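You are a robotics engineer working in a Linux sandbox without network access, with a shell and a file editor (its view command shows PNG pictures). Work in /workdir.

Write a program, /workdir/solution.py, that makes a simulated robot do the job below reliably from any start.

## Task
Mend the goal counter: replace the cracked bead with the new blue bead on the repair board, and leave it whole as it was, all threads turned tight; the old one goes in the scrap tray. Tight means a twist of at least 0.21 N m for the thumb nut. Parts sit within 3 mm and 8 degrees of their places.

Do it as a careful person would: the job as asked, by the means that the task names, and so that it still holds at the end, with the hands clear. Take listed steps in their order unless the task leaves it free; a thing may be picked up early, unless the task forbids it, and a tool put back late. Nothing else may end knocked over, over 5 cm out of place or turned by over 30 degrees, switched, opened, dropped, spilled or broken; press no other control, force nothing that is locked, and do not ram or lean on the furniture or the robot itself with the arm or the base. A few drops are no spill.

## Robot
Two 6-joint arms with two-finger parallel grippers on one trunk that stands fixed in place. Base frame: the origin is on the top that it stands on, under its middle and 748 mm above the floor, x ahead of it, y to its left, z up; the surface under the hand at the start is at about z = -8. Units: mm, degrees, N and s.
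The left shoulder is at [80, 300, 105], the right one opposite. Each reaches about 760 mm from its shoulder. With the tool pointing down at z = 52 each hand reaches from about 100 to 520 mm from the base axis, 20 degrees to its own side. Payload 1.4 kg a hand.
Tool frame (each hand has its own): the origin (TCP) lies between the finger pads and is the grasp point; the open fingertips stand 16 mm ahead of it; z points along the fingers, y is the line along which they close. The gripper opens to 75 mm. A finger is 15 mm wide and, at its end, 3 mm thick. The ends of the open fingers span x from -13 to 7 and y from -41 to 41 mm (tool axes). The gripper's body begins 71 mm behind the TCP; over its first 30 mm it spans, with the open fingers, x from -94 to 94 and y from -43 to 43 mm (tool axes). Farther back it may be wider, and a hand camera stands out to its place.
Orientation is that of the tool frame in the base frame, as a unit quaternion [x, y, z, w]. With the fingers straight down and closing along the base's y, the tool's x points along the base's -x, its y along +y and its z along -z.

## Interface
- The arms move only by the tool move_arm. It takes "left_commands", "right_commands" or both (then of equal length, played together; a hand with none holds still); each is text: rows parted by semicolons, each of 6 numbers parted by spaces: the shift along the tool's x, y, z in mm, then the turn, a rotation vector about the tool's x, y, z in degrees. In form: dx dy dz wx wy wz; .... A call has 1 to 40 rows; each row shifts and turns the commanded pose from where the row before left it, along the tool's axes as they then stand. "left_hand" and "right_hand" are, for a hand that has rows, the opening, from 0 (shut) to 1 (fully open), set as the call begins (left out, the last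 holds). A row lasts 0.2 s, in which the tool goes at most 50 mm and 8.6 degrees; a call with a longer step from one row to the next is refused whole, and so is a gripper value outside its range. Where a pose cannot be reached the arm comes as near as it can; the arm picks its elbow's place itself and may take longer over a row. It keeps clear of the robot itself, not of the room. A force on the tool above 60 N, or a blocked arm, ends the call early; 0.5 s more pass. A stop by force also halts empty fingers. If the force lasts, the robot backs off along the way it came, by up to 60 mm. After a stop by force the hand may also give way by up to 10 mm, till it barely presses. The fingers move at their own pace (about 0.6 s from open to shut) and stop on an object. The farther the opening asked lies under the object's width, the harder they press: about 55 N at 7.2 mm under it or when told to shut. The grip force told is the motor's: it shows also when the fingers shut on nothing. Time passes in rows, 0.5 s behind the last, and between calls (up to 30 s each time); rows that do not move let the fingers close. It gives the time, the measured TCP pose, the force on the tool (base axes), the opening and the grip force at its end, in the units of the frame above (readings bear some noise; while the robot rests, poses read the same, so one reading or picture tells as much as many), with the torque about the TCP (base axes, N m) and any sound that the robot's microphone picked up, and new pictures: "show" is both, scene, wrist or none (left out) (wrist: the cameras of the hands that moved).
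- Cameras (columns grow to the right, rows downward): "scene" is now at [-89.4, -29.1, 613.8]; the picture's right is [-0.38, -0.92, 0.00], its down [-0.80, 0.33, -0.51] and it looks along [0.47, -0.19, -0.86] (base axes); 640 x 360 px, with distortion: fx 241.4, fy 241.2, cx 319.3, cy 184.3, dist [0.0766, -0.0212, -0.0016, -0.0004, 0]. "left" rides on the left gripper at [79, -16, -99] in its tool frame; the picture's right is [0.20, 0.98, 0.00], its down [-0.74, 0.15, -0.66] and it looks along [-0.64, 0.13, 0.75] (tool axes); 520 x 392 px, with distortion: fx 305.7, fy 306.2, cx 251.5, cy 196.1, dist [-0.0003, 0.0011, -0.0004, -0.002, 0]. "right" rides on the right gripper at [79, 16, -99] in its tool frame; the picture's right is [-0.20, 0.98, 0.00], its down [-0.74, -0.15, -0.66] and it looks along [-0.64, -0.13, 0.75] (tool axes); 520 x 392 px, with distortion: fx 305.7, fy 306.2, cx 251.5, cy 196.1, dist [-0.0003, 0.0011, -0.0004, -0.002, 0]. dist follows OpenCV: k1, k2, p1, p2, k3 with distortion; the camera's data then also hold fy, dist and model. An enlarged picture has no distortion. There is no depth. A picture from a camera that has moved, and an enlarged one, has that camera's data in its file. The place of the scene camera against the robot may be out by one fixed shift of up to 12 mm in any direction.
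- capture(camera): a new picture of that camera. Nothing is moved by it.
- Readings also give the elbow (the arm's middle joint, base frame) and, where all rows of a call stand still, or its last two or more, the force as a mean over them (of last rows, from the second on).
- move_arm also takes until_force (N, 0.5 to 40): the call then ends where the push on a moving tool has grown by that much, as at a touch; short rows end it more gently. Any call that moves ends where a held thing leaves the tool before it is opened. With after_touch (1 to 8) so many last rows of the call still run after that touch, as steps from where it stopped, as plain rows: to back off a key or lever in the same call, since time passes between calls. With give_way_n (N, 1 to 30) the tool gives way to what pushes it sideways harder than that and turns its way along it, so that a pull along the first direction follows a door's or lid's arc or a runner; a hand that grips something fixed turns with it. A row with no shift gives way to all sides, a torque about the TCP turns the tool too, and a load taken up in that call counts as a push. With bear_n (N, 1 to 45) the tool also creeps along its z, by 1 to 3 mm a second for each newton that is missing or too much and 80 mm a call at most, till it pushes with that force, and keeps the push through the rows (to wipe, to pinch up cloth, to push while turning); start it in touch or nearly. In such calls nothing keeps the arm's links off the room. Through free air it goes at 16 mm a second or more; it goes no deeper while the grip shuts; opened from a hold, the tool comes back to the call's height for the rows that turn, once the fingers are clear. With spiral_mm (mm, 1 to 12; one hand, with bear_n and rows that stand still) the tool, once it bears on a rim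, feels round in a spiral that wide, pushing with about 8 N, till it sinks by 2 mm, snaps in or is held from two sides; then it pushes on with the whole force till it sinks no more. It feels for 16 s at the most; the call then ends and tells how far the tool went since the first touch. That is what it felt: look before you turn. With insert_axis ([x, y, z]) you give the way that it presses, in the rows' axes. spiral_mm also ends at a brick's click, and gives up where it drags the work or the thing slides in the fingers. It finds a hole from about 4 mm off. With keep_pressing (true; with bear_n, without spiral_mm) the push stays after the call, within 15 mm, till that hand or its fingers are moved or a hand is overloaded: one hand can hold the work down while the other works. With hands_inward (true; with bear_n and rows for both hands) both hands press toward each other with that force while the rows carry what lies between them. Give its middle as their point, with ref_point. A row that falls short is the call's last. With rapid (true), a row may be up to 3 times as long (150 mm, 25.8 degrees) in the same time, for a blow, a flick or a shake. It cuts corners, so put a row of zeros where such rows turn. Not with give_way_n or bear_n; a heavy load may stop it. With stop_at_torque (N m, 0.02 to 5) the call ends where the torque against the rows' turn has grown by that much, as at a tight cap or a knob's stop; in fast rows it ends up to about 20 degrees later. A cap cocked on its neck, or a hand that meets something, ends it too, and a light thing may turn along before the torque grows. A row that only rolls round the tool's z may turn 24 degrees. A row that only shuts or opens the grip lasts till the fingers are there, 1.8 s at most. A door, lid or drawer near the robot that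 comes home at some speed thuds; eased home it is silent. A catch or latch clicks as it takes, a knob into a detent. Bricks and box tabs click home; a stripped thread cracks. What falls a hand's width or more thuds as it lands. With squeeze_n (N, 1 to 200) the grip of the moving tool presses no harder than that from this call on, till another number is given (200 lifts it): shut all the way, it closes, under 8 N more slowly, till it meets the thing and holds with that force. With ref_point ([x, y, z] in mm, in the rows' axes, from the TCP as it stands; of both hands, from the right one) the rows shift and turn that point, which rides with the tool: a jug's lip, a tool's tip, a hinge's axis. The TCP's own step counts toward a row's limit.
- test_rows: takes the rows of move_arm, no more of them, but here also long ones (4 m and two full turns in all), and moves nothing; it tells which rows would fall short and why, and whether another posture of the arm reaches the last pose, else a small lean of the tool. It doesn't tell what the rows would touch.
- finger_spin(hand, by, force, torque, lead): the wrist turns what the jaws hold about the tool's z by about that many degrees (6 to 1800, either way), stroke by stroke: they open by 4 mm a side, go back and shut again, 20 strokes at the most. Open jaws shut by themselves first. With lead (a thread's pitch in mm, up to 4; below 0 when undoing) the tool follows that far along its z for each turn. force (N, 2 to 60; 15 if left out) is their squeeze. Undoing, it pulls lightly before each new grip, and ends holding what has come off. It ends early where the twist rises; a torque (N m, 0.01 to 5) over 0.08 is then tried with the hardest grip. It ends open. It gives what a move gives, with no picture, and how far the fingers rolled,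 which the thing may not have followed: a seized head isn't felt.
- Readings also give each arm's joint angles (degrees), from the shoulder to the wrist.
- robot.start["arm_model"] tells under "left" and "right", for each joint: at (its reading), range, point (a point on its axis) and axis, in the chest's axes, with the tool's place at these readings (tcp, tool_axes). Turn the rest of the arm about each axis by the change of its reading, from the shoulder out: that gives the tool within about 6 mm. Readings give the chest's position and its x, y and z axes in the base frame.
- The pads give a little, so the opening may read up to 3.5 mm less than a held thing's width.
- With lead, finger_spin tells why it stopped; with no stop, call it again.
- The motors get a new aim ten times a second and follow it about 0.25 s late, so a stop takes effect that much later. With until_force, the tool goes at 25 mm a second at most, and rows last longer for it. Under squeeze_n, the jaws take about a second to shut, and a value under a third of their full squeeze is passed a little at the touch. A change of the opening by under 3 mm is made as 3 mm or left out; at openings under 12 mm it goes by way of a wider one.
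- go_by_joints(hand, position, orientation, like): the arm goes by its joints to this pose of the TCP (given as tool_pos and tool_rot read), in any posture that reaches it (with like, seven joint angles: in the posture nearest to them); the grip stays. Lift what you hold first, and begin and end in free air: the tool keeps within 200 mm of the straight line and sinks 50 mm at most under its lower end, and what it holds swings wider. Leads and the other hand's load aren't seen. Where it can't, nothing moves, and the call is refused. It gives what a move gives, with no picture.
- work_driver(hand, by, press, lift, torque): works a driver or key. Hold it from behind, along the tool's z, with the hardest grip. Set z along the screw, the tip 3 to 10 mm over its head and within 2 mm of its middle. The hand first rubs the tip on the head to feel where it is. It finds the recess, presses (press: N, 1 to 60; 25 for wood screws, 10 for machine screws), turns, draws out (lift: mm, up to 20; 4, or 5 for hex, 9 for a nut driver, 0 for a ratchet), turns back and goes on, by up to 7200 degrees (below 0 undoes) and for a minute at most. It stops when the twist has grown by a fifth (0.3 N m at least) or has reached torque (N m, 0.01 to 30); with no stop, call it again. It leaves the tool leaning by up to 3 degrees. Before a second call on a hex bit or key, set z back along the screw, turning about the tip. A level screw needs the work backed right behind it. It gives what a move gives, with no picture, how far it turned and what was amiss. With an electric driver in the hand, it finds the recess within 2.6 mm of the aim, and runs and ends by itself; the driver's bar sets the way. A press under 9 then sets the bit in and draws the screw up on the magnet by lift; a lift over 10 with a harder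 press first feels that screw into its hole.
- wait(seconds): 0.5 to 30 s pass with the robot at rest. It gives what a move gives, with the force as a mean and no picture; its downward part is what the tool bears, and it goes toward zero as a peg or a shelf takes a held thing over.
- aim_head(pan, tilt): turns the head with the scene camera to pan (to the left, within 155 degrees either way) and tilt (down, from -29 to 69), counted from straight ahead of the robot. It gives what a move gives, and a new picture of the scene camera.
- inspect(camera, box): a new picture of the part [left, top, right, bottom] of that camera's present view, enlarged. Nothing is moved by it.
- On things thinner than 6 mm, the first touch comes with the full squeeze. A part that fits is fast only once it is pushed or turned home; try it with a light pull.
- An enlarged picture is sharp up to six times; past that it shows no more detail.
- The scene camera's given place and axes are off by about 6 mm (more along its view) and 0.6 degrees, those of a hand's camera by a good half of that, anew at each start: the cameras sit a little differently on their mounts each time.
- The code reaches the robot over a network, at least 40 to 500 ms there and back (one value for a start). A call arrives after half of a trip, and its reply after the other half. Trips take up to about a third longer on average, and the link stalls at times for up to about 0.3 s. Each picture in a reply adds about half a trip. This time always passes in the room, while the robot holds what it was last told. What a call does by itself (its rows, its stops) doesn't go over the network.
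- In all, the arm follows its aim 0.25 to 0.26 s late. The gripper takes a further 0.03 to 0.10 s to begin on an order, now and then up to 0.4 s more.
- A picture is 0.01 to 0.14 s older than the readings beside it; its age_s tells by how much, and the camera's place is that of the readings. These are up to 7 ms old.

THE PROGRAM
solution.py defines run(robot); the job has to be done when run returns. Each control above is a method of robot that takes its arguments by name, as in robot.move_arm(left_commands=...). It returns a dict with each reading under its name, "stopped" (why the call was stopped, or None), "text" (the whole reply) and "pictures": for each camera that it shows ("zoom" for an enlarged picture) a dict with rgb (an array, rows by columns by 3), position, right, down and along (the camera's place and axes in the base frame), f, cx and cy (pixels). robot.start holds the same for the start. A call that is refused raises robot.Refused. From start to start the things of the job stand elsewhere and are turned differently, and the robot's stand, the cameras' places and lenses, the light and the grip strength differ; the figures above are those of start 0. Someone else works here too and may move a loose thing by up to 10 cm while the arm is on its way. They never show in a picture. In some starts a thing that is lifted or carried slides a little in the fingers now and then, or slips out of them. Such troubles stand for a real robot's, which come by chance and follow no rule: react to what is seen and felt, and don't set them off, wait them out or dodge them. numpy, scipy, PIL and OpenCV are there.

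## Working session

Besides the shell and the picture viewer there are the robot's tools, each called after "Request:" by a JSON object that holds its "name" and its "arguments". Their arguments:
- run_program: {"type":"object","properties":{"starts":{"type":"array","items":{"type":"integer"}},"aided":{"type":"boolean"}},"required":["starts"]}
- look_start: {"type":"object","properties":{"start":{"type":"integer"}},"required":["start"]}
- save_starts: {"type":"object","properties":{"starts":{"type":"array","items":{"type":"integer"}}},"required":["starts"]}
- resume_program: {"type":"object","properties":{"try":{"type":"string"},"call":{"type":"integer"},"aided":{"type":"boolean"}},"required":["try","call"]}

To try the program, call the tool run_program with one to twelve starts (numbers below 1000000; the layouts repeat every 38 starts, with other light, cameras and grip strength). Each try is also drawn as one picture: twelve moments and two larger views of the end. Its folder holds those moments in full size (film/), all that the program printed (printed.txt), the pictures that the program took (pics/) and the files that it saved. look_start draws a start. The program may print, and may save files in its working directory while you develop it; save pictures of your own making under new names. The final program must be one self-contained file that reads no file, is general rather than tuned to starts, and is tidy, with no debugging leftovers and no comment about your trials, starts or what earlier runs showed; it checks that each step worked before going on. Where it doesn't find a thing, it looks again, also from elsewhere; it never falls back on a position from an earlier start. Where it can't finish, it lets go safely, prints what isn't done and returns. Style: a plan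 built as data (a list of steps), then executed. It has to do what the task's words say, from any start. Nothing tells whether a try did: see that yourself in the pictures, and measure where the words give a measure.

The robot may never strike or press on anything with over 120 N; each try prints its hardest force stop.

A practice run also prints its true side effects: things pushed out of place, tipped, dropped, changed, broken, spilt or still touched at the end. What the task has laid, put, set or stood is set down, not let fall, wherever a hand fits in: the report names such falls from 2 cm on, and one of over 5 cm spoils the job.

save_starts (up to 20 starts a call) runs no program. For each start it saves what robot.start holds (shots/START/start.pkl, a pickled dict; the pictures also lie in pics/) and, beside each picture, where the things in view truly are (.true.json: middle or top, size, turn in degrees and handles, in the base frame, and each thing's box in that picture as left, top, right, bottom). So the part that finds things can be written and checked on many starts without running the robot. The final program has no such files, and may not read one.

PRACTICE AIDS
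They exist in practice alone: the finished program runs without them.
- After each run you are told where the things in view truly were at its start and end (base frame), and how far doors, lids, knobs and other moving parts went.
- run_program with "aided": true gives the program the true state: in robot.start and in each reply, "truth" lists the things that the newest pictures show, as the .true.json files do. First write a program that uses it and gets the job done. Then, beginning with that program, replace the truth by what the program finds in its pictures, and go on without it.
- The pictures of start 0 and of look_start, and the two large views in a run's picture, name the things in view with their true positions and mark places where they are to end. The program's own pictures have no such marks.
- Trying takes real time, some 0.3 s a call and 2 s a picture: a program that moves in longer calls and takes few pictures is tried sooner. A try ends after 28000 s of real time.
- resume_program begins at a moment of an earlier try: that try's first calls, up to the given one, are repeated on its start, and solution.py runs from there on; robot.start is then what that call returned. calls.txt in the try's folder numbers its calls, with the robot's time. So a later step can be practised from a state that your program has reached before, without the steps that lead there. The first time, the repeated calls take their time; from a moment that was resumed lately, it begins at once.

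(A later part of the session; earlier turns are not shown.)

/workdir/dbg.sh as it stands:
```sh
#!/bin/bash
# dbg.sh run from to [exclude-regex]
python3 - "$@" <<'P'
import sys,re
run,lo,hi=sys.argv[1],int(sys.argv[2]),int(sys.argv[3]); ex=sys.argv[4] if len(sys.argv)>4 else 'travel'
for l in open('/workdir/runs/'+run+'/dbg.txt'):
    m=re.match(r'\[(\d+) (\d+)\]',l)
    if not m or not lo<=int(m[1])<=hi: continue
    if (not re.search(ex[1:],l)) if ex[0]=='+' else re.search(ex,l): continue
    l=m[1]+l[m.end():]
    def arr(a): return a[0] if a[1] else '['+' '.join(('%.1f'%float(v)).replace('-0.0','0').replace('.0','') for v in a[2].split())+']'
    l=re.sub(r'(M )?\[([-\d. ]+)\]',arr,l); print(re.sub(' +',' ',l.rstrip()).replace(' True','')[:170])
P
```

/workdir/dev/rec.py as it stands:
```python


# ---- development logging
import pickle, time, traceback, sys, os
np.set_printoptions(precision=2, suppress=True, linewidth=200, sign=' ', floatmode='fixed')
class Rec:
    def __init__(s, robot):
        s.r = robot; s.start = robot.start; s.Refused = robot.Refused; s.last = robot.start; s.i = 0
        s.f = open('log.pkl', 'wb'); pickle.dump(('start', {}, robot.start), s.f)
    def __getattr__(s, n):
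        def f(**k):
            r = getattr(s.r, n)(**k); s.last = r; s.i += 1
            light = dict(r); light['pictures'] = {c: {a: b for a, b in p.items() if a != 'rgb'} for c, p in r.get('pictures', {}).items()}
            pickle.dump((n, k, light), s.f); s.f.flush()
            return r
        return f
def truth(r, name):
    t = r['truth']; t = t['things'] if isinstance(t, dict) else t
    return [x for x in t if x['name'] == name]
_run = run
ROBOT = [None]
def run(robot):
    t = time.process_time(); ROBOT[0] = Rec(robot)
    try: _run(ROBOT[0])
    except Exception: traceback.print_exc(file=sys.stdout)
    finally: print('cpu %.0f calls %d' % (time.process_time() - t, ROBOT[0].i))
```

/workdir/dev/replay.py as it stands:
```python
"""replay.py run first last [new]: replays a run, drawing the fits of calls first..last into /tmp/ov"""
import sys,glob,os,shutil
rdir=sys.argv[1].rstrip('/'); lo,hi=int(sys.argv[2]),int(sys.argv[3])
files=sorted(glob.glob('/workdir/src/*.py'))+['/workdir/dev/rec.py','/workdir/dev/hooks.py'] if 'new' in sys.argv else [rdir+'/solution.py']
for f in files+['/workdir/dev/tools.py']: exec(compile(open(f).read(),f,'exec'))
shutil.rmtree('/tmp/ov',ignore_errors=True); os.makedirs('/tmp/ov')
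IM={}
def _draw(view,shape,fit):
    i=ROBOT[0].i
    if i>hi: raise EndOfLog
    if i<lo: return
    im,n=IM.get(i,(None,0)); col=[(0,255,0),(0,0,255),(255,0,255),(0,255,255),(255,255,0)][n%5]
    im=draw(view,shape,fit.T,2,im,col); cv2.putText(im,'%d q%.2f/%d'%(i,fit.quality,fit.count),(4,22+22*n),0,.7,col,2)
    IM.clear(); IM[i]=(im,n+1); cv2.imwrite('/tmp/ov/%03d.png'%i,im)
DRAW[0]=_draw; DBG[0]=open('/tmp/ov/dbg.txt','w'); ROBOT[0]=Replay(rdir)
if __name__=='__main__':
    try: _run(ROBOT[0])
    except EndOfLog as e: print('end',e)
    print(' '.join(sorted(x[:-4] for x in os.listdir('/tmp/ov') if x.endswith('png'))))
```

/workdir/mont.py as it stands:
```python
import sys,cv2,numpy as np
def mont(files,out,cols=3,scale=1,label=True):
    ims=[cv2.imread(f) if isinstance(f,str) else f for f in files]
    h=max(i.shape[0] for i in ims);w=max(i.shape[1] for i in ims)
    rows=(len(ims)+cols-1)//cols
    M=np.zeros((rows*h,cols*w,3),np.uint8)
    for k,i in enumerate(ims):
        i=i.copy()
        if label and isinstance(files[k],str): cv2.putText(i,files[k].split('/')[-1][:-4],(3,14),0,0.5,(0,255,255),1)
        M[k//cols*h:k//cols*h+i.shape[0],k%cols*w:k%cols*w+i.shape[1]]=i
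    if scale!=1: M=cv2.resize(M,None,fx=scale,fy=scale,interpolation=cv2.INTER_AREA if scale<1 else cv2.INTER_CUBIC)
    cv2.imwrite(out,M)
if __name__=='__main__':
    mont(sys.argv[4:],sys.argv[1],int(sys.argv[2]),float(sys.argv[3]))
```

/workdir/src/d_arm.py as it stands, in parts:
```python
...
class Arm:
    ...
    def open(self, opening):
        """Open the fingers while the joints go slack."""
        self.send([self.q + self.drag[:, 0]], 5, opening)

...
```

Request:
{"name": "run_program", "arguments": {"starts": [0,9,1,5,6,7,8,10,12,14], "aided": true}}

```text
start 0: the program ran to its end; ended at 402 s after 119 calls; force stops 0; side effects: none; picture: runs/019_start0/film.png
truly, at the start (base frame, mm): blue bead middle [323.0, -203.0, 37.0], turned -43.0 degrees; blue bead middle [323.0, -203.0, 50.0], turned -43.0 degrees; blue bead middle [157.0, -182.0, 7.0], turned 107.0 degrees; blue bead middle [323.0, -203.0, 77.0], turned -43.0 degrees; white bead middle [323.0, -203.0, 90.0], turned -43.0 degrees; rubber bumper middle [323.0, -203.0, 101.0], turned -43.0 degrees; end bracket middle [329.0, -196.0, 131.0], turned -43.0 degrees; thumb nut middle [323.0, -203.0, 144.0], turned -43.0 degrees; cracked bead middle [323.0, -203.0, 63.0], turned -43.0 degrees; scrap top [409.0, -321.0, 5.0], turned -43.0 degrees; scrap tray middle [409.0, -321.0, 12.0], turned -43.0 degrees; counter frame middle [328.0, -197.0, 76.0], turned -43.0 degrees; repair board middle [323.0, -203.0, 6.0], turned -43.0 degrees; goal counter leaflet middle [500.0, -11.0, 125.0], turned -44.0 degrees; linen napkin middle [720.0, -541.0, 9.0], its own corners [[724.0, -515.0, -7.0], [807.0, -569.0, -5.0], [817.0, -550.0, 13.0], [631.0, -441.0, -7.0]],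 28% lying open
truly, at the end (base frame, mm): rubber bumper middle [324.0, -203.0, 26.0], turned -42.0 degrees; blue bead middle [324.0, -203.0, 37.0], turned -42.0 degrees; blue bead middle [324.0, -203.0, 50.0], turned -42.0 degrees; blue bead middle [157.0, -183.0, 7.0], turned 107.0 degrees; blue bead middle [324.0, -203.0, 77.0], turned -42.0 degrees; white bead middle [324.0, -203.0, 90.0], turned -42.0 degrees; rubber bumper middle [324.0, -203.0, 101.0], turned -42.0 degrees; end bracket middle [270.0, -165.0, 7.0], turned -25.0 degrees; thumb nut middle [316.0, -298.0, 7.0], turned -2.0 degrees; cracked bead middle [324.0, -203.0, 63.0], turned -42.0 degrees; scrap top [409.0, -321.0, 5.0], turned -43.0 degrees; counter frame middle [329.0, -197.0, 76.0], turned -42.0 degrees; scrap tray middle [409.0, -321.0, 12.0], turned -43.0 degrees; repair board middle [323.0, -203.0, 6.0], turned -43.0 degrees; goal counter leaflet middle [500.0, -11.0, 125.0], turned -44.0 degrees
Trying to take off the end bracket: the end bracket is not where it was.
Trying to take off the end bracket: the hand can't get at the end bracket.
Trying to take off the end bracket: the hand can't get at the end bracket.
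Trying to take off the end bracket: the hand can't get at the end bracket.
Trying to take off the end bracket: the hand can't get at the end bracket.
Trying to take off the end bracket: the hand can't get at the end bracket.
Trying to take off the end bracket: the hand can't get at the end bracket.
Trying to take off the end bracket: the hand can't get at the end bracket.
Not done: take off the end bracket; take off the bumper; take off the white bead; take off the blue bead; put the cracked bead in the scrap tray; put on the new bead; put on the blue bead; put on the white bead; put on the bumper; put on the end bracket; run the thumb nut down; tighten the thumb nut; look the counter over; take the hand away.
cpu 23 calls 119

start 9: the program ran to its end; ended at 1170 s after 489 calls; force stops 0; side effects: none; picture: runs/019_start9/film.png
truly, at the start (base frame, mm): blue bead middle [333.0, 326.0, 42.0], turned -92.0 degrees; blue bead middle [333.0, 326.0, 57.0], turned -92.0 degrees; blue bead middle [358.0, 440.0, 10.0], turned -74.0 degrees; blue bead middle [333.0, 326.0, 86.0], turned -92.0 degrees; white bead middle [333.0, 326.0, 101.0], turned -92.0 degrees; rubber bumper middle [333.0, 326.0, 112.0], turned -92.0 degrees; end bracket middle [342.0, 326.0, 146.0], turned -92.0 degrees; thumb nut middle [333.0, 326.0, 160.0], turned -92.0 degrees; cracked bead middle [333.0, 326.0, 71.0], turned -92.0 degrees; scrap top [295.0, 171.0, 7.0], turned -92.0 degrees; counter frame middle [341.0, 326.0, 85.0], turned -92.0 degrees; repair board middle [333.0, 326.0, 9.0], turned -92.0 degrees; linen napkin middle [333.0, -196.0, 10.0], its own corners [[356.0, -182.0, -6.0], [369.0, -280.0, -4.0], [389.0, -276.0, 14.0], [351.0, -63.0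, -6.0]], 28% lying open; guest tray leaflet middle [580.0, -234.0, 126.0], turned -92.0 degrees; scrap tray middle [295.0, 171.0, 13.0], turned -92.0 degrees; goal counter leaflet middle [602.0, 315.0, 126.0], turned -92.0 degrees
truly, at the end (base frame, mm): rubber bumper middle [333.0, 326.0, 30.0], turned -93.0 degrees; blue bead middle [333.0, 326.0, 42.0], turned -93.0 degrees; blue bead middle [333.0, 326.0, 57.0], turned -93.0 degrees; blue bead middle [333.0, 326.0, 71.0], turned -104.0 degrees; blue bead middle [333.0, 326.0, 86.0], turned -119.0 degrees; white bead middle [333.0, 326.0, 101.0], turned -48.0 degrees; rubber bumper middle [333.0, 326.0, 113.0], turned -92.0 degrees; end bracket middle [343.0, 325.0, 146.0], turned -93.0 degrees; thumb nut middle [333.0, 326.0, 160.0], turned -47.0 degrees; cracked bead middle [280.0, 165.0, 14.0], turned -122.0 degrees; scrap top [299.0, 169.0, 7.0], turned -92.0 degrees; counter frame middle [341.0, 326.0, 85.0], turned -93.0 degrees; repair board middle [333.0, 326.0, 9.0], turned -92.0 degrees; linen napkin middle [333.0, -196.0, 10.0], its own corners [[356.0, -182.0, -6.0], [369.0, -280.0, -4.0], [389.0, -276.0, 14.0], [351.0, -63.0, -6.0]], 28% lying open; scrap tray middle [299.0, 169.0, 13.0], turned -92.0 degrees; guest tray leaflet middle [580.0, -234.0, 126.0], turned -92.0 degrees
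Trying to take off the white bead: it slipped out of the fingers.
Trying to put the cracked bead in the scrap tray: the scrap tray is not where it seemed.
Trying to put the cracked bead in the scrap tray: the scrap tray is not where it seemed.
Trying to run the thumb nut down: it slipped out of the fingers.
Trying to run the thumb nut down: it slipped out of the fingers.
Trying to run the thumb nut down: it slipped out of the fingers.
Trying to run the thumb nut down: it slipped out of the fingers.
Trying to run the thumb nut down: it slipped out of the fingers.
Trying to run the thumb nut down: it slipped out of the fingers.
The counter is mended.
cpu 36 calls 489

start 1: the program ran to its end; ended at 1150 s after 390 calls; force stops 0; side effects: none; picture: runs/019_start1/film.png
truly, at the start (base frame, mm): rubber bumper middle [335.0, 343.0, 33.0], turned -94.0 degrees; blue bead middle [335.0, 343.0, 44.0], turned -94.0 degrees; blue bead middle [335.0, 343.0, 57.0], turned -94.0 degrees; blue bead middle [335.0, 343.0, 83.0], turned -94.0 degrees; white bead middle [335.0, 343.0, 96.0], turned -94.0 degrees; rubber bumper middle [335.0, 343.0, 107.0], turned -94.0 degrees; end bracket middle [344.0, 343.0, 137.0], turned -94.0 degrees; thumb nut middle [335.0, 343.0, 150.0], turned -94.0 degrees; cracked bead middle [335.0, 343.0, 70.0], turned -94.0 degrees; scrap top [297.0, 204.0, 12.0], turned -94.0 degrees; counter frame middle [343.0, 343.0, 83.0], turned -94.0 degrees; repair board middle [335.0, 343.0, 13.0], turned -94.0 degrees; scrap tray middle [297.0, 204.0, 19.0], turned -94.0 degrees; linen napkin middle [320.0, -178.0, 16.0], its own corners [[343.0, -165.0, 0.0], [353.0, -264.0, 2.0], [374.0, -260.0, 20.0], [342.0, -46.0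, 0.0]], 28% lying open; guest tray leaflet middle [566.0, -224.0, 132.0], turned -94.0 degrees; goal counter leaflet middle [599.0, 336.0, 132.0], turned -94.0 degrees
truly, at the end (base frame, mm): rubber bumper middle [336.0, 344.0, 33.0], turned -95.0 degrees; blue bead middle [336.0, 344.0, 44.0], turned -95.0 degrees; blue bead middle [336.0, 344.0, 57.0], turned -95.0 degrees; blue bead middle [336.0, 344.0, 70.0], turned 25.0 degrees; blue bead middle [335.0, 344.0, 83.0], turned -74.0 degrees; white bead middle [335.0, 344.0, 96.0], turned -61.0 degrees; rubber bumper middle [335.0, 344.0, 107.0], turned -83.0 degrees; end bracket middle [344.0, 342.0, 137.0], turned -94.0 degrees; thumb nut middle [335.0, 343.0, 150.0], turned -73.0 degrees; cracked bead middle [294.0, 204.0, 18.0], turned -114.0 degrees; scrap top [297.0, 204.0, 12.0], turned -94.0 degrees; counter frame middle [343.0, 343.0, 83.0], turned -95.0 degrees; repair board middle [335.0, 343.0, 13.0], turned -94.0 degrees; scrap tray middle [297.0, 204.0, 19.0], turned -94.0 degrees; linen napkin middle [320.0, -178.0, 16.0], its own corners [[343.0, -165.0, 0.0], [353.0, -264.0, 2.0], [374.0, -260.0, 20.0], [342.0, -46.0, 0.0]], 28% lying open; guest tray leaflet middle [566.0, -224.0, 132.0], turned -94.0 degrees
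Trying to run the thumb nut down: it slipped out of the fingers.
Trying to run the thumb nut down: it slipped out of the fingers.
Trying to run the thumb nut down: it slipped out of the fingers.
Trying to run the thumb nut down: it slipped out of the fingers.
The counter is mended.
cpu 22 calls 390

start 5: the program ran to its end; ended at 1163 s after 408 calls; force stops 0; side effects: none; picture: runs/019_start5/film.png
truly, at the start (base frame, mm): blue bead middle [324.0, 387.0, 41.0], turned -85.0 degrees; blue bead middle [324.0, 387.0, 54.0], turned -85.0 degrees; blue bead middle [237.0, 452.0, 12.0], turned 0.0 degrees; blue bead middle [324.0, 387.0, 81.0], turned -85.0 degrees; white bead middle [324.0, 387.0, 95.0], turned -85.0 degrees; rubber bumper middle [324.0, 387.0, 106.0], turned -85.0 degrees; end bracket middle [333.0, 388.0, 136.0], turned -85.0 degrees; thumb nut middle [324.0, 387.0, 149.0], turned -85.0 degrees; cracked bead middle [324.0, 387.0, 68.0], turned -85.0 degrees; scrap top [308.0, 241.0, 9.0], turned -85.0 degrees; linen napkin middle [391.0, -130.0, 13.0], its own corners [[412.0, -114.0, -3.0], [437.0, -210.0, -1.0], [457.0, -202.0, 17.0], [392.0, 3.0, -3.0]], 28% lying open; counter frame middle [331.0, 388.0, 81.0], turned -85.0 degrees; repair board middle [324.0, 387.0, 10.0], turned -85.0 degrees; guest tray leaflet middle [641.0, -137.0, 129.0], turned -85.0 degrees; blue shorts middle [200.0, 974.0, 22.0], its own corners (two of the hem, then the upper outer ends) [[121.0, 994.0, -2.0], [297.0, 1018.0, -2.0], [190.0, 968.0, 17.0], [178.0, 997.0, 24.0]], the middle of its top edge [125.0, 1007.0, 21.0], 21% lying open; scrap tray middle [308.0, 241.0, 16.0], turned -85.0 degrees
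truly, at the end (base frame, mm): blue bead middle [324.0, 387.0, 41.0], turned -85.0 degrees; blue bead middle [324.0, 387.0, 54.0], turned -85.0 degrees; blue bead middle [324.0, 388.0, 68.0], turned -60.0 degrees; blue bead middle [324.0, 388.0, 81.0], turned -88.0 degrees; white bead middle [324.0, 388.0, 95.0], turned -93.0 degrees; rubber bumper middle [324.0, 388.0, 106.0], turned -97.0 degrees; end bracket middle [333.0, 388.0, 136.0], turned -83.0 degrees; thumb nut middle [324.0, 388.0, 149.0], turned -44.0 degrees; cracked bead middle [306.0, 235.0, 16.0], turned -105.0 degrees; scrap top [308.0, 241.0, 9.0], turned -85.0 degrees; counter frame middle [332.0, 388.0, 81.0], turned -85.0 degrees; scrap tray middle [308.0, 241.0, 16.0], turned -85.0 degrees; repair board middle [324.0, 387.0, 10.0], turned -85.0 degrees; linen napkin middle [391.0, -130.0, 13.0], its own corners [[412.0, -114.0, -3.0], [437.0, -210.0, -1.0], [457.0, -202.0, 17.0], [392.0, 3.0, -3.0]], 28% lying open; goal counter leaflet middle [582.0, 437.0, 129.0], turned -85.0 degrees; guest tray leaflet middle [641.0, -137.0, 129.0], turned -85.0 degrees
Trying to put the cracked bead in the scrap tray: the cracked bead sticks.
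Trying to put the cracked bead in the scrap tray: the cracked bead sticks.
Trying to run the thumb nut down: it slipped out of the fingers.
Trying to run the thumb nut down: it slipped out of the fingers.
Trying to run the thumb nut down: it slipped out of the fingers.
Trying to run the thumb nut down: it slipped out of the fingers.
Trying to run the thumb nut down: it slipped out of the fingers.
Trying to run the thumb nut down: it slipped out of the fingers.
Trying to run the thumb nut down: it slipped out of the fingers.
Trying to run the thumb nut down: it slipped out of the fingers.
Not done: run the thumb nut down; tighten the thumb nut; look the counter over; take the hand away.
cpu 21 calls 408

start 6: the program ran to its end; ended at 301 s after 91 calls; force stops 0; side effects: sc bracket is still touched; picture: runs/019_start6/film.png
truly, at the start (base frame, mm): blue bead middle [279.0, 278.0, 40.0], turned -90.0 degrees; blue bead middle [279.0, 278.0, 52.0], turned -90.0 degrees; blue bead middle [279.0, 278.0, 79.0], turned -91.0 degrees; white bead middle [279.0, 278.0, 92.0], turned -91.0 degrees; rubber bumper middle [279.0, 278.0, 102.0], turned -91.0 degrees; end bracket middle [287.0, 277.0, 132.0], turned -92.0 degrees; thumb nut middle [279.0, 278.0, 144.0], turned -92.0 degrees; cracked bead middle [279.0, 278.0, 66.0], turned -91.0 degrees; scrap top [246.0, 140.0, 8.0], turned -92.0 degrees; guest tray leaflet middle [528.0, -280.0, 129.0], turned -92.0 degrees; counter frame middle [286.0, 278.0, 78.0], turned -92.0 degrees; goal counter leaflet middle [546.0, 256.0, 129.0], turned -93.0 degrees; linen napkin middle [282.0, -243.0, 13.0], its own corners [[304.0, -229.0, -3.0], [317.0, -327.0, -1.0], [338.0, -322.0, 17.0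], [299.0, -110.0, -3.0]], 28% lying open; repair board middle [279.0, 278.0, 10.0], turned -92.0 degrees; scrap tray middle [246.0, 140.0, 15.0], turned -92.0 degrees
truly, at the end (base frame, mm): blue bead middle [279.0, 277.0, 40.0], turned -90.0 degrees; blue bead middle [279.0, 277.0, 53.0], turned -90.0 degrees; blue bead middle [165.0, 389.0, 11.0], turned 97.0 degrees; blue bead middle [279.0, 277.0, 79.0], turned -90.0 degrees; white bead middle [279.0, 278.0, 92.0], turned -91.0 degrees; rubber bumper middle [279.0, 278.0, 102.0], turned -90.0 degrees; end bracket middle [318.0, 301.0, 281.0], turned -89.0 degrees; thumb nut middle [352.0, 158.0, 10.0], turned -25.0 degrees; cracked bead middle [279.0, 277.0, 66.0], turned -90.0 degrees; scrap top [246.0, 140.0, 8.0], turned -92.0 degrees; counter frame middle [287.0, 278.0, 78.0], turned -92.0 degrees; linen napkin middle [282.0, -243.0, 13.0], its own corners [[304.0, -229.0, -3.0], [317.0, -327.0, -1.0], [338.0, -322.0, 17.0], [299.0, -110.0, -3.0]], 28% lying open; repair board middle [279.0, 278.0, 10.0], turned -92.0 degrees; guest tray leaflet middle [528.0, -280.0, 129.0], turned -92.0 degrees; goal counter leaflet middle [546.0, 256.0, 129.0], turned -93.0 degrees; scrap tray middle [246.0, 140.0, 15.0], turned -92.0 degrees
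Trying to take off the end bracket: there is no place to set the end bracket down.
Trying to take off the end bracket: there is no place to set the end bracket down.
Trying to take off the end bracket: there is no place to set the end bracket down.
Trying to take off the end bracket: there is no place to set the end bracket down.
Trying to take off the end bracket: there is no place to set the end bracket down.
Trying to take off the end bracket: there is no place to set the end bracket down.
Trying to take off the end bracket: there is no place to set the end bracket down.
Trying to take off the end bracket: there is no place to set the end bracket down.
While letting go: there is no place to set the end bracket down
Not done: take off the end bracket; take off the bumper; take off the white bead; take off the blue bead; put the cracked bead in the scrap tray; put on the new bead; put on the blue bead; put on the white bead; put on the bumper; put on the end bracket; run the thumb nut down; tighten the thumb nut; look the counter over; take the hand away.
cpu 9 calls 91

start 7: the program ran to its end; ended at 1109 s after 388 calls; force stops 0; side effects: none; picture: runs/019_start7/film.png
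truly, at the start (base frame, mm): blue bead middle [323.0, 118.0, 46.0], turned -87.0 degrees; blue bead middle [323.0, 118.0, 61.0], turned -87.0 degrees; blue bead middle [216.0, 304.0, 13.0], turned -132.0 degrees; blue bead middle [323.0, 118.0, 91.0], turned -87.0 degrees; white bead middle [323.0, 118.0, 106.0], turned -87.0 degrees; rubber bumper middle [323.0, 118.0, 119.0], turned -87.0 degrees; end bracket middle [333.0, 119.0, 153.0], turned -87.0 degrees; thumb nut middle [323.0, 118.0, 168.0], turned -87.0 degrees; cracked bead middle [323.0, 118.0, 76.0], turned -87.0 degrees; scrap top [219.0, 90.0, 9.0], turned 180.0 degrees; linen napkin middle [372.0, -401.0, 12.0], its own corners [[393.0, -386.0, -4.0], [415.0, -482.0, -2.0], [436.0, -475.0, 16.0], [378.0, -268.0, -4.0]], 28% lying open; counter frame middle [332.0, 119.0, 91.0], turned -87.0 degrees; repair board middle [323.0, 118.0, 11.0], turned -87.0 degrees; goal counter leaflet middle [592.0, 133.0, 128.0], turned -87.0 degrees; guest tray leaflet middle [621.0, -416.0, 128.0], turned -87.0 degrees; scrap tray middle [219.0, 90.0, 16.0], turned 180.0 degrees
truly, at the end (base frame, mm): blue bead middle [323.0, 118.0, 46.0], turned -86.0 degrees; blue bead middle [323.0, 117.0, 61.0], turned -86.0 degrees; blue bead middle [323.0, 117.0, 76.0], turned -80.0 degrees; blue bead middle [323.0, 117.0, 91.0], turned -79.0 degrees; white bead middle [323.0, 117.0, 107.0], turned -86.0 degrees; rubber bumper middle [423.0, 188.0, 10.0], turned -104.0 degrees; end bracket middle [307.0, -3.0, 13.0], turned -139.0 degrees; thumb nut middle [362.0, 258.0, 12.0], turned -130.0 degrees; cracked bead middle [225.0, 57.0, 17.0], turned -144.0 degrees; scrap top [218.0, 84.0, 9.0], turned 178.0 degrees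; counter frame middle [331.0, 118.0, 91.0], turned -87.0 degrees; linen napkin middle [372.0, -401.0, 12.0], its own corners [[393.0, -386.0, -4.0], [415.0, -482.0, -2.0], [436.0, -475.0, 16.0], [378.0, -268.0, -4.0]], 28% lying open; repair board middle [323.0, 118.0, 11.0], turned -87.0 degrees; scrap tray middle [218.0, 84.0, 16.0], turned 178.0 degrees; guest tray leaflet middle [621.0, -416.0, 128.0], turned -87.0 degrees; goal counter leaflet middle [592.0, 133.0, 128.0], turned -87.0 degrees
Trying to put the cracked bead in the scrap tray: the scrap tray is not where it seemed.
Trying to put on the blue bead: the blue bead is not where it was.
Trying to put on the bumper: the bumper doesn't go on.
Trying to put on the bumper: the bumper doesn't go on.
Trying to put on the bumper: the bumper doesn't go on.
Trying to put on the bumper: the bumper doesn't go on.
Trying to put on the bumper: the bumper doesn't go on.
Trying to put on the bumper: the bumper doesn't go on.
Trying to put on the bumper: the bumper doesn't go on.
Trying to put on the bumper: the bumper doesn't go on.
Not done: put on the bumper; put on the end bracket; run the thumb nut down; tighten the thumb nut; look the counter over; take the hand away.
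cpu 25 calls 388

start 8: the program ran to its end; ended at 1155 s after 449 calls; force stops 0; side effects: none; picture: runs/019_start8/film.png
truly, at the start (base frame, mm): blue bead middle [355.0, -99.0, 47.0], turned -42.0 degrees; blue bead middle [355.0, -99.0, 62.0], turned -42.0 degrees; blue bead middle [270.0, 7.0, 16.0], turned -71.0 degrees; blue bead middle [355.0, -99.0, 91.0], turned -42.0 degrees; white bead middle [355.0, -99.0, 105.0], turned -42.0 degrees; rubber bumper middle [355.0, -99.0, 117.0], turned -42.0 degrees; end bracket middle [362.0, -92.0, 150.0], turned -42.0 degrees; thumb nut middle [355.0, -99.0, 163.0], turned -42.0 degrees; cracked bead middle [355.0, -99.0, 76.0], turned -42.0 degrees; scrap top [450.0, -225.0, 12.0], turned -42.0 degrees; scrap tray middle [450.0, -225.0, 19.0], turned -42.0 degrees; counter frame middle [361.0, -93.0, 90.0], turned -42.0 degrees; repair board middle [355.0, -99.0, 14.0], turned -42.0 degrees; goal counter leaflet middle [534.0, 110.0, 132.0], turned -42.0 degrees; linen napkin middle [758.0, -431.0, 16.0], its own corners [[762.0, -405.0, 0.0], [846.0, -457.0, 2.0], [855.0, -438.0, 20.0], [667.0, -332.0, 0.0]], 28% lying open
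truly, at the end (base frame, mm): rubber bumper middle [356.0, -98.0, 36.0], turned -43.0 degrees; blue bead middle [356.0, -98.0, 47.0], turned -43.0 degrees; blue bead middle [356.0, -99.0, 62.0], turned -43.0 degrees; blue bead middle [356.0, -99.0, 76.0], turned -83.0 degrees; blue bead middle [356.0, -98.0, 91.0], turned -42.0 degrees; white bead middle [356.0, -98.0, 105.0], turned -32.0 degrees; rubber bumper middle [356.0, -98.0, 117.0], turned -44.0 degrees; end bracket middle [363.0, -91.0, 150.0], turned -42.0 degrees; thumb nut middle [356.0, -98.0, 163.0], turned -48.0 degrees; cracked bead middle [452.0, -223.0, 19.0], turned -77.0 degrees; scrap top [451.0, -224.0, 12.0], turned -42.0 degrees; scrap tray middle [451.0, -224.0, 19.0], turned -42.0 degrees; counter frame middle [361.0, -92.0, 90.0], turned -43.0 degrees; repair board middle [356.0, -99.0, 14.0], turned -42.0 degrees; goal counter leaflet middle [534.0, 110.0, 132.0], turned -42.0 degrees
The counter is mended.
cpu 21 calls 449

start 10: the program ran to its end; ended at 944 s after 411 calls; force stops 0; side effects: none; picture: runs/019_start10/film.png
truly, at the start (base frame, mm): blue bead middle [278.0, 350.0, 44.0], turned -83.0 degrees; blue bead middle [278.0, 350.0, 58.0], turned -83.0 degrees; blue bead middle [278.0, 350.0, 84.0], turned -83.0 degrees; white bead middle [278.0, 350.0, 98.0], turned -83.0 degrees; rubber bumper middle [278.0, 350.0, 109.0], turned -83.0 degrees; end bracket middle [287.0, 351.0, 139.0], turned -83.0 degrees; thumb nut middle [278.0, 350.0, 152.0], turned -83.0 degrees; cracked bead middle [278.0, 350.0, 71.0], turned -83.0 degrees; scrap top [267.0, 205.0, 12.0], turned -83.0 degrees; counter frame middle [286.0, 351.0, 84.0],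 turned -83.0 degrees; goal counter leaflet middle [543.0, 374.0, 132.0], turned -81.0 degrees; linen napkin middle [361.0, -165.0, 16.0], its own corners [[381.0, -148.0, 0.0], [409.0, -243.0, 3.0], [429.0, -235.0, 21.0], [358.0, -31.0, 0.0]], 28% lying open; repair board middle [278.0, 350.0, 14.0], turned -83.0 degrees; scrap tray middle [267.0, 205.0, 19.0], turned -83.0 degrees; guest tray leaflet middle [611.0, -164.0, 132.0], turned -83.0 degrees
truly, at the end (base frame, mm): rubber bumper middle [279.0, 350.0, 34.0], turned -84.0 degrees; blue bead middle [279.0, 350.0, 44.0], turned -84.0 degrees; blue bead middle [279.0, 350.0, 58.0], turned -83.0 degrees; blue bead middle [251.0, 442.0, 15.0], turned 19.0 degrees; blue bead middle [220.0, 526.0, 15.0], turned -36.0 degrees; rubber bumper middle [301.0, 489.0, 13.0], turned -52.0 degrees; end bracket middle [382.0, 201.0, 15.0], turned -106.0 degrees; thumb nut middle [367.0, 274.0, 15.0], turned 105.0 degrees; cracked bead middle [353.0, 542.0, 15.0], turned -47.0 degrees; scrap top [267.0, 205.0, 12.0], turned -83.0 degrees; counter frame middle [286.0, 352.0, 84.0], turned -83.0 degrees; repair board middle [278.0, 350.0, 14.0], turned -83.0 degrees; scrap tray middle [267.0, 205.0, 19.0], turned -83.0 degrees; linen napkin middle [361.0, -165.0, 16.0], its own corners [[381.0, -148.0, 0.0], [409.0, -243.0, 3.0], [429.0, -235.0, 21.0], [358.0, -31.0, 0.0]], 28% lying open; goal counter leaflet middle [543.0, 374.0, 132.0], turned -81.0 degrees; guest tray leaflet middle [611.0, -164.0, 132.0], turned -83.0 degrees
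Trying to put the cracked bead in the scrap tray: the scrap tray is not where it seemed.
Trying to put the cracked bead in the scrap tray: the scrap tray is not where it seemed.
Trying to put the cracked bead in the scrap tray: the scrap tray is not where it seemed.
Trying to put the cracked bead in the scrap tray: the scrap tray is not where it seemed.
Trying to put the cracked bead in the scrap tray: the scrap tray is not where it seemed.
Trying to put the cracked bead in the scrap tray: the scrap tray is not where it seemed.
Trying to put the cracked bead in the scrap tray: the scrap tray is not where it seemed.
Trying to put the cracked bead in the scrap tray: the scrap tray is not where it seemed.
Not done: put the cracked bead in the scrap tray; put on the new bead; put on the blue bead; put on the white bead; put on the bumper; put on the end bracket; run the thumb nut down; tighten the thumb nut; look the counter over; take the hand away.
cpu 40 calls 411

start 12: the program ran to its end; ended at 1034 s after 389 calls; force stops 0; side effects: none; picture: runs/019_start12/film.png
truly, at the start (base frame, mm): blue bead middle [287.0, -164.0, 40.0], turned -92.0 degrees; blue bead middle [287.0, -164.0, 54.0], turned -92.0 degrees; blue bead middle [267.0, -47.0, 7.0], turned -176.0 degrees; blue bead middle [287.0, -164.0, 84.0], turned -92.0 degrees; white bead middle [287.0, -164.0, 98.0], turned -92.0 degrees; rubber bumper middle [287.0, -164.0, 110.0], turned -92.0 degrees; end bracket middle [297.0, -165.0, 144.0], turned -92.0 degrees; thumb nut middle [287.0, -164.0, 158.0], turned -92.0 degrees; cracked bead middle [287.0, -164.0, 69.0], turned -92.0 degrees; scrap top [250.0, -320.0, 4.0], turned -92.0 degrees; counter frame middle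 [296.0, -165.0, 83.0], turned -92.0 degrees; scrap tray middle [250.0, -320.0, 11.0], turned -92.0 degrees; goal counter leaflet middle [560.0, -177.0, 123.0], turned -93.0 degrees; repair board middle [287.0, -164.0, 6.0], turned -92.0 degrees; blue shorts middle [238.0, 433.0, 17.0], its own corners (two of the hem, then the upper outer ends) [[162.0, 464.0, -8.0], [339.0, 466.0, -8.0], [227.0, 429.0, 11.0], [218.0, 459.0, 18.0]], the middle of its top edge [168.0, 476.0, 15.0], 21% lying open; linen napkin middle [290.0, -686.0, 7.0], its own corners [[312.0, -672.0, -9.0], [325.0, -770.0, -7.0], [346.0, -766.0, 11.0], [307.0, -554.0, -9.0]], 28% lying open
truly, at the end (base frame, mm): rubber bumper middle [287.0, -164.0, 28.0], turned -93.0 degrees; blue bead middle [287.0, -164.0, 40.0], turned -93.0 degrees; blue bead middle [287.0, -164.0, 54.0], turned -93.0 degrees; blue bead middle [288.0, -164.0, 69.0], turned -169.0 degrees; blue bead middle [288.0, -164.0, 84.0], turned -73.0 degrees; white bead middle [288.0, -164.0, 98.0], turned -94.0 degrees; rubber bumper middle [288.0, -164.0, 110.0], turned -91.0 degrees; end bracket middle [297.0, -165.0, 144.0], turned -93.0 degrees; thumb nut middle [287.0, -164.0, 158.0], turned -75.0 degrees; cracked bead middle [262.0, -325.0, 11.0], turned -122.0 degrees; scrap top [250.0, -320.0, 4.0], turned -92.0 degrees; counter frame middle [296.0, -165.0, 83.0], turned -93.0 degrees; scrap tray middle [250.0, -320.0, 11.0], turned -92.0 degrees; blue shorts middle [238.0, 433.0, 17.0], its own corners (two of the hem, then the upper outer ends) [[162.0, 464.0, -8.0], [339.0, 466.0, -8.0], [227.0, 429.0, 11.0], [218.0, 459.0, 18.0]], the middle of its top edge [168.0, 476.0, 15.0], 21% lying open; repair board middle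 [287.0, -164.0, 6.0], turned -92.0 degrees; goal counter leaflet middle [560.0, -177.0, 123.0], turned -93.0 degrees
Trying to put on the new bead: the new bead doesn't sit home.
Trying to put on the blue bead: the blue bead is not where it was.
The counter is mended.
cpu 21 calls 389

start 14: the program ran to its end; ended at 947 s after 375 calls; force stops 0; side effects: none; picture: runs/019_start14/film.png
truly, at the start (base frame, mm): blue bead middle [343.0, 181.0, 44.0], turned -93.0 degrees; blue bead middle [343.0, 181.0, 58.0], turned -93.0 degrees; blue bead middle [219.0, 294.0, 15.0], turned -21.0 degrees; blue bead middle [343.0, 181.0, 85.0], turned -93.0 degrees; white bead middle [343.0, 181.0, 98.0], turned -93.0 degrees; rubber bumper middle [343.0, 181.0, 109.0], turned -93.0 degrees; end bracket middle [353.0, 181.0, 139.0], turned -93.0 degrees; thumb nut middle [343.0, 181.0, 152.0], turned -93.0 degrees; cracked bead middle [343.0, 181.0, 71.0], turned -93.0 degrees; scrap top [308.0, 39.0, 12.0], turned -93.0 degrees; linen napkin middle [342.0, -340.0, 16.0], its own corners [[364.0, -327.0, 0.0], [376.0, -425.0, 3.0], [397.0, -421.0, 21.0], [360.0, -208.0, 0.0]], 28% lying open; counter frame middle [351.0, 181.0, 84.0], turned -93.0 degrees; repair board middle [343.0, 181.0, 14.0], turned -93.0 degrees; guest tray leaflet middle [588.0, -380.0, 132.0], turned -93.0 degrees; goal counter leaflet middle [608.0, 240.0, 132.0], turned -94.0 degrees; scrap tray middle [308.0, 39.0, 19.0], turned -93.0 degrees
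truly, at the end (base frame, mm): rubber bumper middle [344.0, 182.0, 34.0], turned -93.0 degrees; blue bead middle [344.0, 182.0, 44.0], turned -93.0 degrees; blue bead middle [343.0, 181.0, 58.0], turned -90.0 degrees; blue bead middle [343.0, 181.0, 71.0], turned -61.0 degrees; blue bead middle [344.0, 182.0, 85.0], turned -70.0 degrees; white bead middle [344.0, 182.0, 98.0], turned -94.0 degrees; rubber bumper middle [344.0, 182.0, 109.0], turned -94.0 degrees; end bracket middle [353.0, 180.0, 139.0], turned -93.0 degrees; thumb nut middle [344.0, 181.0, 152.0], turned -108.0 degrees; cracked bead middle [316.0, 37.0, 19.0], turned -134.0 degrees; scrap top [309.0, 39.0, 12.0], turned -93.0 degrees; linen napkin middle [342.0, -340.0, 16.0], its own corners [[364.0, -327.0, 0.0], [376.0, -425.0, 3.0], [397.0, -421.0, 21.0], [360.0, -208.0, 0.0]], 28% lying open; counter frame middle [351.0, 181.0, 84.0], turned -93.0 degrees; repair board middle [344.0, 181.0, 14.0], turned -93.0 degrees; guest tray leaflet middle [588.0, -380.0, 132.0], turned -93.0 degrees; goal counter leaflet middle [608.0, 240.0, 132.0], turned -94.0 degrees
The counter is mended.
cpu 19 calls 375
```

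```bash
cd /workdir; ./dbg.sh 019_start0 100 120 'xxx' | tail -32 | head -22 | cut -c1-130; echo; ./dbg.sh 019_start6 80 92 xxx | head -14 | cut -c1-130; ./dbg.sh 019_start6 0 30 '+board|tray|spot'; echo; ./dbg.sh 019_start5 0 2000 '+##|!!|stroke' | tail -42 | head -14 | cut -c1-150
```

```text
110 == pick_up end bracket
111 spot end bracket False
112 spot end bracket False
114 trim n1 [0.5 -0.6 0.1]
114 travel [-89.1 -12.7 293] y77 t41 miss [0.5 -0.6 0.1] w 50.20
115 spot end bracket False
116 spot end bracket False
117 spot end bracket [-62 -16.8 0.7 0 0 17.6]
117 !! pick_up the hand can't get at the end bracket
117 == regroup
117 == pick_up end bracket
117 !! pick_up the hand can't get at the end bracket
117 == regroup
117 == pick_up end bracket
117 !! pick_up the hand can't get at the end bracket
117 == regroup
117 == pick_up end bracket
117 !! pick_up the hand can't get at the end bracket
117 == regroup
117 == pick_up end bracket
117 !! pick_up the hand can't get at the end bracket
117 == regroup

80 glide [118 70.5 49.5] y65 t31 miss [-0.2 0.6 -2.6] F [-0.3 -0.2 -1.2] w 39.70
81 locate False q0.40/46 d [0 0 0] s0.927 [117.8 71.2 47] y65 t31
81 lying thumb nut q0.54/98 [121.9 76.3 -0.1 0.1 0 -25] d [1.7 0.8 -0.1]
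81 == draw_off end bracket
82 travel [0 5.1 181] y90 t28 miss [3 0.2 0.9] w 48.70
83 locate q0.35/177 d [-0.1 -1.1 -0.2] s0.928 [2.9 4.2 181.8] y90 t28
83 on rod end bracket q0.33/135 rise 0.00 -> 0.09 [-0.1 -0.1 -0.5 0.3]
84 glide [0 5.2 139.2] y90 t28 miss [-0.6 -0.6 1.5] F [0.4 -1.1 0.6] w 48.70
85 locate q0.43/383 d [-0.2 0.1 0] s0.927 [-0.8 4.6 140.7] y91 t28
85 on rod end bracket q0.59/106 rise 0.09 -> 0.08 [0 0.3 0.1 -0.1]
86 trim n1 [0.4 -0.2 -0.7]
87 grip 35 w 36.50 f 30.40
88 glide [0.7 5 148] y90 t28 miss [-0.1 -0.7 -1.5] F [-0.5 1.6 -1.5] w 36.50
89 held end bracket q0.65/86 d [0.9 1 -0.3 0.4 0.1 0.3] at [0.8 0.2 128.8 0.2 0.1 0.2]
6 board q0.41/877 left [282.2 271.8 4 0 -0.4 -91.7] 0.94
20 == find_tray
21 tray False q0.21/66
22 tray q0.35/120 [138.5 -27.4 0 -0.1 0.1 0]
23 spot new bead [-106.7 -116.8 -0.1 0 0 0]

58 stroke 39->169 got 168.1 w 27.30 f 49.50 M [ 0.01 -0.05 -0.04] off [0 0 0.7] rise 4.95
60 stroke 39->169 got 168.3 w 27.30 f 50.50 M [ 0.02 -0.02 -0.06] off [-0.7 -0.1 -0.4] rise 5.29
62 stroke 39->169 got 168.4 w 26.90 f 50.10 M [-0.02 -0.02 -0.01] off [0.4 0.3 0.5] rise 5.64
64 stroke 39->169 got 168.3 w 27.30 f 49.70 M [ 0.05 -0.06 -0.06] off [-0.7 -0.4 -0.3] rise 5.98
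66 stroke 39->169 got 168.2 w 27.70 f 50.00 M [-0.04 -0.05 -0.04] off [0.2 1.1 0.5] rise 6.33
68 stroke 39->169 got 168.4 w 26.90 f 50.00 M [-0.01 0.00 -0.01] off [0 0.1 -0.8] rise 6.68
159 !! draw_off the cracked bead sticks
172 !! draw_off the cracked bead sticks
307 stroke 169->39 got 39.5 w 27.70 f 11.90 M [-0.02 0.08 0.04] off [-0.6 -1.1 1.2] rise 5.72
309 stroke 169->39 got 39.0 w 27.30 f 12.10 M [-0.02 -0.05 0.07] off [-0.9 -0.8 0.5] rise 5.37
312 stroke 169->39 got 38.9 w 28.10 f 10.50 M [ 0.03 0.05 0.04] off [-0.7 -0.7 -0.2] rise 5.25
314 stroke 169->39 got 39.0 w 28.10 f 12.50 M [ 0.08 -0.06 0.09] off [-1 0.4 0.4] rise 4.90
316 stroke 169->39 got 39.1 w 27.70 f 7.70 M [ 0.00 -0.05 0.05] off [-0.4 -0.7 0.2] rise 4.56
318 stroke 169->39 got 39.1 w 28.10 f 11.00 M [-0.02 0.04 0.05] off [0.1 -0.4 0.7] rise 4.21
```

```bash
cd /workdir && ./dbg.sh 019_start0 100 110 'locate' | cut -c1-130 | tail -12; echo; ./dbg.sh 019_start6 89 92 xxx | head -5 | cut -c1-130; echo; ./dbg.sh 019_start5 335 372 'trim|glide|travel|anchor|open|regroup|locate' | cut -c1-150; for s in 1 9; do ./dbg.sh 019_start$s 0 2000 '+##|on rod thumb' | tail -12 | cut -c1-90; done
```

```text
103 held end bracket q0.66/86 d [0.2 1.1 -0.3 0.5 -0.1 0.2] at [0.1 1.1 135 0.6 -0.1 0.2]
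103 frame lift 0.53 of 10.86 q0.43/323
104 glide [0 5.2 192.7] y90 t28 miss [-0.6 -0.2 0.7] F [-1 -0.8 -1.9] w 37.20
104 == park end bracket
105 travel [-14.1 -97.9 49.6] y26 t28 miss [-0.8 -0.3 -0.6] w 37.20
106 held end bracket q0.77/93 d [0 0 0.1 -0.1 0.1 0.1] at [-18.7 -100.2 29.5 -0.3 0.3 -63.8]
107 glide [-14.1 -97.9 16.4] y26 t28 miss [1.4 2.1 3.5] F [0.4 -0.5 5.3] w 37.20
109 glide [-11.3 -94.6 50.3] y26 t28 miss [-0.3 0.3 1.3] F [0.3 0.3 -1] w 50.20
110 spot end bracket False
110 !! see_lying the end bracket is not where it was
110 == regroup
110 == pick_up end bracket

89 held end bracket q0.65/86 d [0.9 1 -0.3 0.4 0.1 0.3] at [0.8 0.2 128.8 0.2 0.1 0.2]
89 frame lift 0.26 of 8.51 q0.41/332
90 glide [0.7 5 185.9] y90 t28 miss [0.3 -0.1 -0.7] F [-1 1 -1.6] w 36.50
90 == park end bracket
90 !! park there is no place to set the end bracket down

336 stroke 169->39 got 38.9 w 27.70 f 11.70 M [ 0.08 -0.04 0.04] off [-0.2 0.3 -0.2] rise 1.40
337 on rod thumb nut q0.45/74 rise 1.40 -> 1.40 [-0.3 0.3 -0.2 0]
339 stroke 169->39 got 39.1 w 27.30 f 12.60 M [ 0.00 0.05 0.02] off [1.1 0.5 1.1] rise 1.05
341 stroke 169->39 got 39.2 w 28.10 f 10.30 M [ 0.04 0.02 0.04] off [0.5 0 0.7] rise 0.70
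343 stroke 169->39 got 39.3 w 27.70 f 12.20 M [ 0.03 -0.05 0.04] off [0.2 0.1 1] rise 0.35
345 stroke 169->39 got 39.6 w 27.70 f 7.40 M [ 0.04 -0.04 0.12] off [-0.3 0 0.5] rise 0.01
346 on rod thumb nut q0.53/74 rise 0.01 -> -0.02 [-0.3 0.3 -0.1 0]
348 ## stopped in row 20 (left hand): the held thing left the tool; the commanded pose is now the measured one
349 !! stroke it slipped out of the fingers
351 == screw_on thumb nut
353 on rod thumb nut q0.32/98 rise -0.02 -> -0.32 [-0.3 0.2 -0.1 0]
356 ## stopped in row 16 (left hand): the held thing left the tool; the commanded pose is now the measured one
357 !! stroke it slipped out of the fingers
359 == screw_on thumb nut
361 on rod thumb nut q0.34/98 rise -0.32 -> -0.05 [-0.1 0.1 -0.1 0]
364 ## stopped in row 17 (left hand): the held thing left the tool; the commanded pose is now the measured one
365 !! stroke it slipped out of the fingers
367 == screw_on thumb nut
369 on rod thumb nut q0.30/98 rise -0.05 -> -0.03 [-0.1 0 0 -0.1]
372 ## stopped in row 16 (left hand): the held thing left the tool; the commanded pose is now the measured one
327 on rod thumb nut q0.26/73 rise 0.93 -> 1.36 [-0.2 0.2 -0.2 0]
331 ## stopped in row 18 (left hand): the held thing left the tool; the commanded pose is 
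336 on rod thumb nut q0.31/97 rise 1.04 -> 0.26 [-0.1 0 0 0]
341 ## stopped in row 16 (left hand): the held thing left the tool; the commanded pose is 
346 on rod thumb nut q0.34/97 rise 0.26 -> 0.50 [0.5 0.1 -0.1 0.1]
349 ## stopped in row 18 (left hand): the held thing left the tool; the commanded pose is 
354 on rod thumb nut q0.28/98 rise 0.50 -> 0.40 [-0.4 0.1 0.2 -0.1]
357 ## stopped in row 22 (left hand): the held thing left the tool; the commanded pose is 
362 on rod thumb nut q0.42/97 rise 0.40 -> 0.11 [0.1 0 0 0]
367 on rod thumb nut False q0.07/86 rise 0.00 -> 0.00 [0.1 -0.1 0 0]
370 on rod thumb nut q0.43/100 rise 0.00 -> 0.45 [-0.1 0.1 -0.1 0]
389 on rod thumb nut q0.33/111 rise 0.45 -> 0.45 [-0.1 0 -0.1 0]
431 on rod thumb nut q0.30/97 rise 0.17 -> 0.24 [0.1 0.1 -0.1 0.1]
434 ## stopped in row 20 (left hand): the held thing left the tool; the commanded pose is 
439 on rod thumb nut q0.28/98 rise 0.24 -> 0.16 [0 0.1 -0.1 0]
442 ## stopped in row 19 (left hand): the held thing left the tool; the commanded pose is 
447 on rod thumb nut q0.35/97 rise 0.16 -> 0.21 [-0.2 0.2 -0.1 0]
450 ## stopped in row 15 (left hand): the held thing left the tool; the commanded pose is 
455 on rod thumb nut q0.30/98 rise 0.21 -> 0.27 [0 0.1 -0.2 0]
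458 ## stopped in row 17 (left hand): the held thing left the tool; the commanded pose is 
463 on rod thumb nut q0.27/98 rise 0.27 -> 0.15 [0 0 0.1 0]
467 on rod thumb nut q0.45/83 rise 0.00 -> 0.33 [-0.3 0.3 -0.1 -0.1]
469 on rod thumb nut q0.37/98 rise 0.33 -> 0.40 [0 0.1 -0.2 0.1]
488 on rod thumb nut q0.38/114 rise 0.40 -> 0.35 [0 0.1 -0.1 0]
```

```bash
cd /workdir && python3 dev/replay.py runs/019_start0 110 110 && cp /tmp/ov/110.png /tmp/a1.png; ./dbg.sh 019_start10 0 200 '+tray|scrap' | cut -c1-100 | head -24;  ./dbg.sh 019_start7 0 260 '+tray|scrap|cracked' | cut -c1-130 | head -30
```

```text
Trying to take off the end bracket: the end bracket is not where it was.
end 
110
19 == find_tray
20 tray False q0.19/71
21 tray q0.44/120 [143.9 -27.9 0 -0.1 0.1 0.1]
161 == scrap cracked bead
179 tray False q0.55/68
180 == find_tray
181 tray False q0.55/68
182 tray q0.22/51 [145.2 -25.2 0 0 0 -3]
184 tray False q0.29/60
185 == find_tray
186 tray False q0.29/60
187 tray False q0.20/74
189 tray False q0.19/55
190 tray q0.51/120 [143.4 -27.5 0 -0.1 0.1 0.1]
192 tray False q0.22/70
193 == find_tray
194 tray False q0.22/70
195 tray q0.23/51 [145 -25.4 0 0 0 -2.5]
197 tray False q0.14/61
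198 == find_tray
199 tray False q0.14/61
200 tray False q0.28/74
19 beads ['blue bead', 'blue bead', 'cracked bead', 'blue bead', 'white bead']
20 == find_tray
21 tray False q0.19/88
22 tray q0.30/100 [26.1 -115.7 0 0 0 0.2]
164 == scrap cracked bead
164 == draw_off cracked bead
166 on rod cracked bead False q0.05/115 rise 0.00 -> 0.00 [-0.3 -2.8 6.5 1.8]
168 on rod cracked bead q0.45/110 rise 0.00 -> -0.10 [-0.1 0 0 0]
173 held cracked bead q0.54/87 d [-0.2 0.3 0.1 0 -0.1 0] at [-0.8 -0.3 72.7 0 -0.1 0]
178 held cracked bead q0.51/102 d [0 0.7 -0.5 -1 0 0] at [24.7 -115.3 34.3 -0.7 0.6 -82.1]
178 tray q0.28/108 [27.8 -101.4 0 0 0.1 -1.6]
181 held cracked bead q0.47/102 d [-0.1 -0.1 0 0 0 0] at [28 -102.3 34.2 0 -0.4 -55.1]
181 tray q0.24/107 [50.4 -100.4 0 -0.1 0 -2.1]
183 held cracked bead q0.47/103 d [-0.2 -0.3 0 -0.1 0 0] at [50.7 -98.9 35.5 0.5 -0.1 -56.6]
183 tray q0.42/98 [42 -100.2 0 0 0 -3]
185 held cracked bead q0.42/102 d [0 0.1 0 0.1 0.1 0] at [39.1 -101.5 31.1 -0.5 0.7 -56.1]
185 tray False q0.16/97
186 == find_tray
187 tray q0.30/57 [25.6 -102 0 0 0 -1.8]
187 !! scrap the scrap tray is not where it seemed
187 == scrap cracked bead
189 held cracked bead q0.46/102 d [0.1 0.2 0 0.2 0 0] at [26.1 -100.8 35.7 0.6 0.1 -54.2]
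189 tray q0.36/107 [50.4 -100.2 0 0 0 -2.8]
191 held cracked bead q0.46/102 d [-0.1 0.2 0 -0.1 0 0] at [48.9 -99.4 32.4 -0.1 0.1 -56.3]
191 tray q0.41/100 [42.8 -100.5 0 0 0 -3]
195 lying cracked bead q0.41/124 [55.1 -100.8 4.7 0.1 0 -56.6] d [3.2 -2.3 0.7]
```

```bash
cd /workdir && (python3 dev/replay.py runs/019_start10 179 184 >/dev/null; cp /tmp/ov/179.png /tmp/a2.png; cp /tmp/ov/184.png /tmp/a3.png; python3 dev/replay.py runs/019_start7 22 183 > /dev/null; cp /tmp/ov/022.png /tmp/a4.png; cp /tmp/ov/178.png /tmp/a5.png; cp /tmp/ov/183.png /tmp/a6.png); python3 mont.py /tmp/m.png 3 0.5 /tmp/a[1-6].png; python3 - <<'P'
import json,glob
seen={}
for d in sorted(glob.glob('/workdir/shots/*'),key=lambda d:int(d.split('/')[-1])):
    k=int(d.split('/')[-1]); t=json.load(open(d+'/pics/000_scene.true.json')); t=t['things'] if isinstance(t,dict) else t
    b=[x for x in t if x['name']=='repair board']
    for x in t:
        if x['name']=='scrap tray': seen.setdefault(k%38,[]).append((tuple(int(v) for v in x['size']),int(x['yaw']-b[0]['yaw'])))
print(' '.join('%d:%s'%(k,'/'.join('%dx%dx%d@%d'%(*s,y) for s,y in sorted(set(v)))) for k,v in sorted(seen.items())))
P
```

```text
0:97x97x22@0 1:97x97x22@0 2:96x96x21@0 3:94x94x21@187 4:100x100x20@0 5:95x95x21@0 6:95x95x22@0 7:93x93x21@267 8:93x93x21@0 9:98x98x21@0 10:96x96x21@0 11:95x95x22@0 12:93x93x21@0 13:99x99x21@0 14:97x97x21@0 15:98x98x21@266 16:98x98x21@0 17:95x95x21@-2 19:98x98x22@0 20:100x100x21@-17 21:100x100x21@3 22:96x96x22@190 23:100x100x21@76 24:97x97x21@0 25:94x94x21@0 26:95x95x20@0 27:93x93x21@-55 28:95x95x22@0 29:97x97x21@0 30:94x94x20@0 31:94x94x21@0 32:98x98x22@0 33:97x97x21@0 34:97x97x21@0 35:100x100x21@250 36:94x94x21@0 37:94x94x21@97
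```

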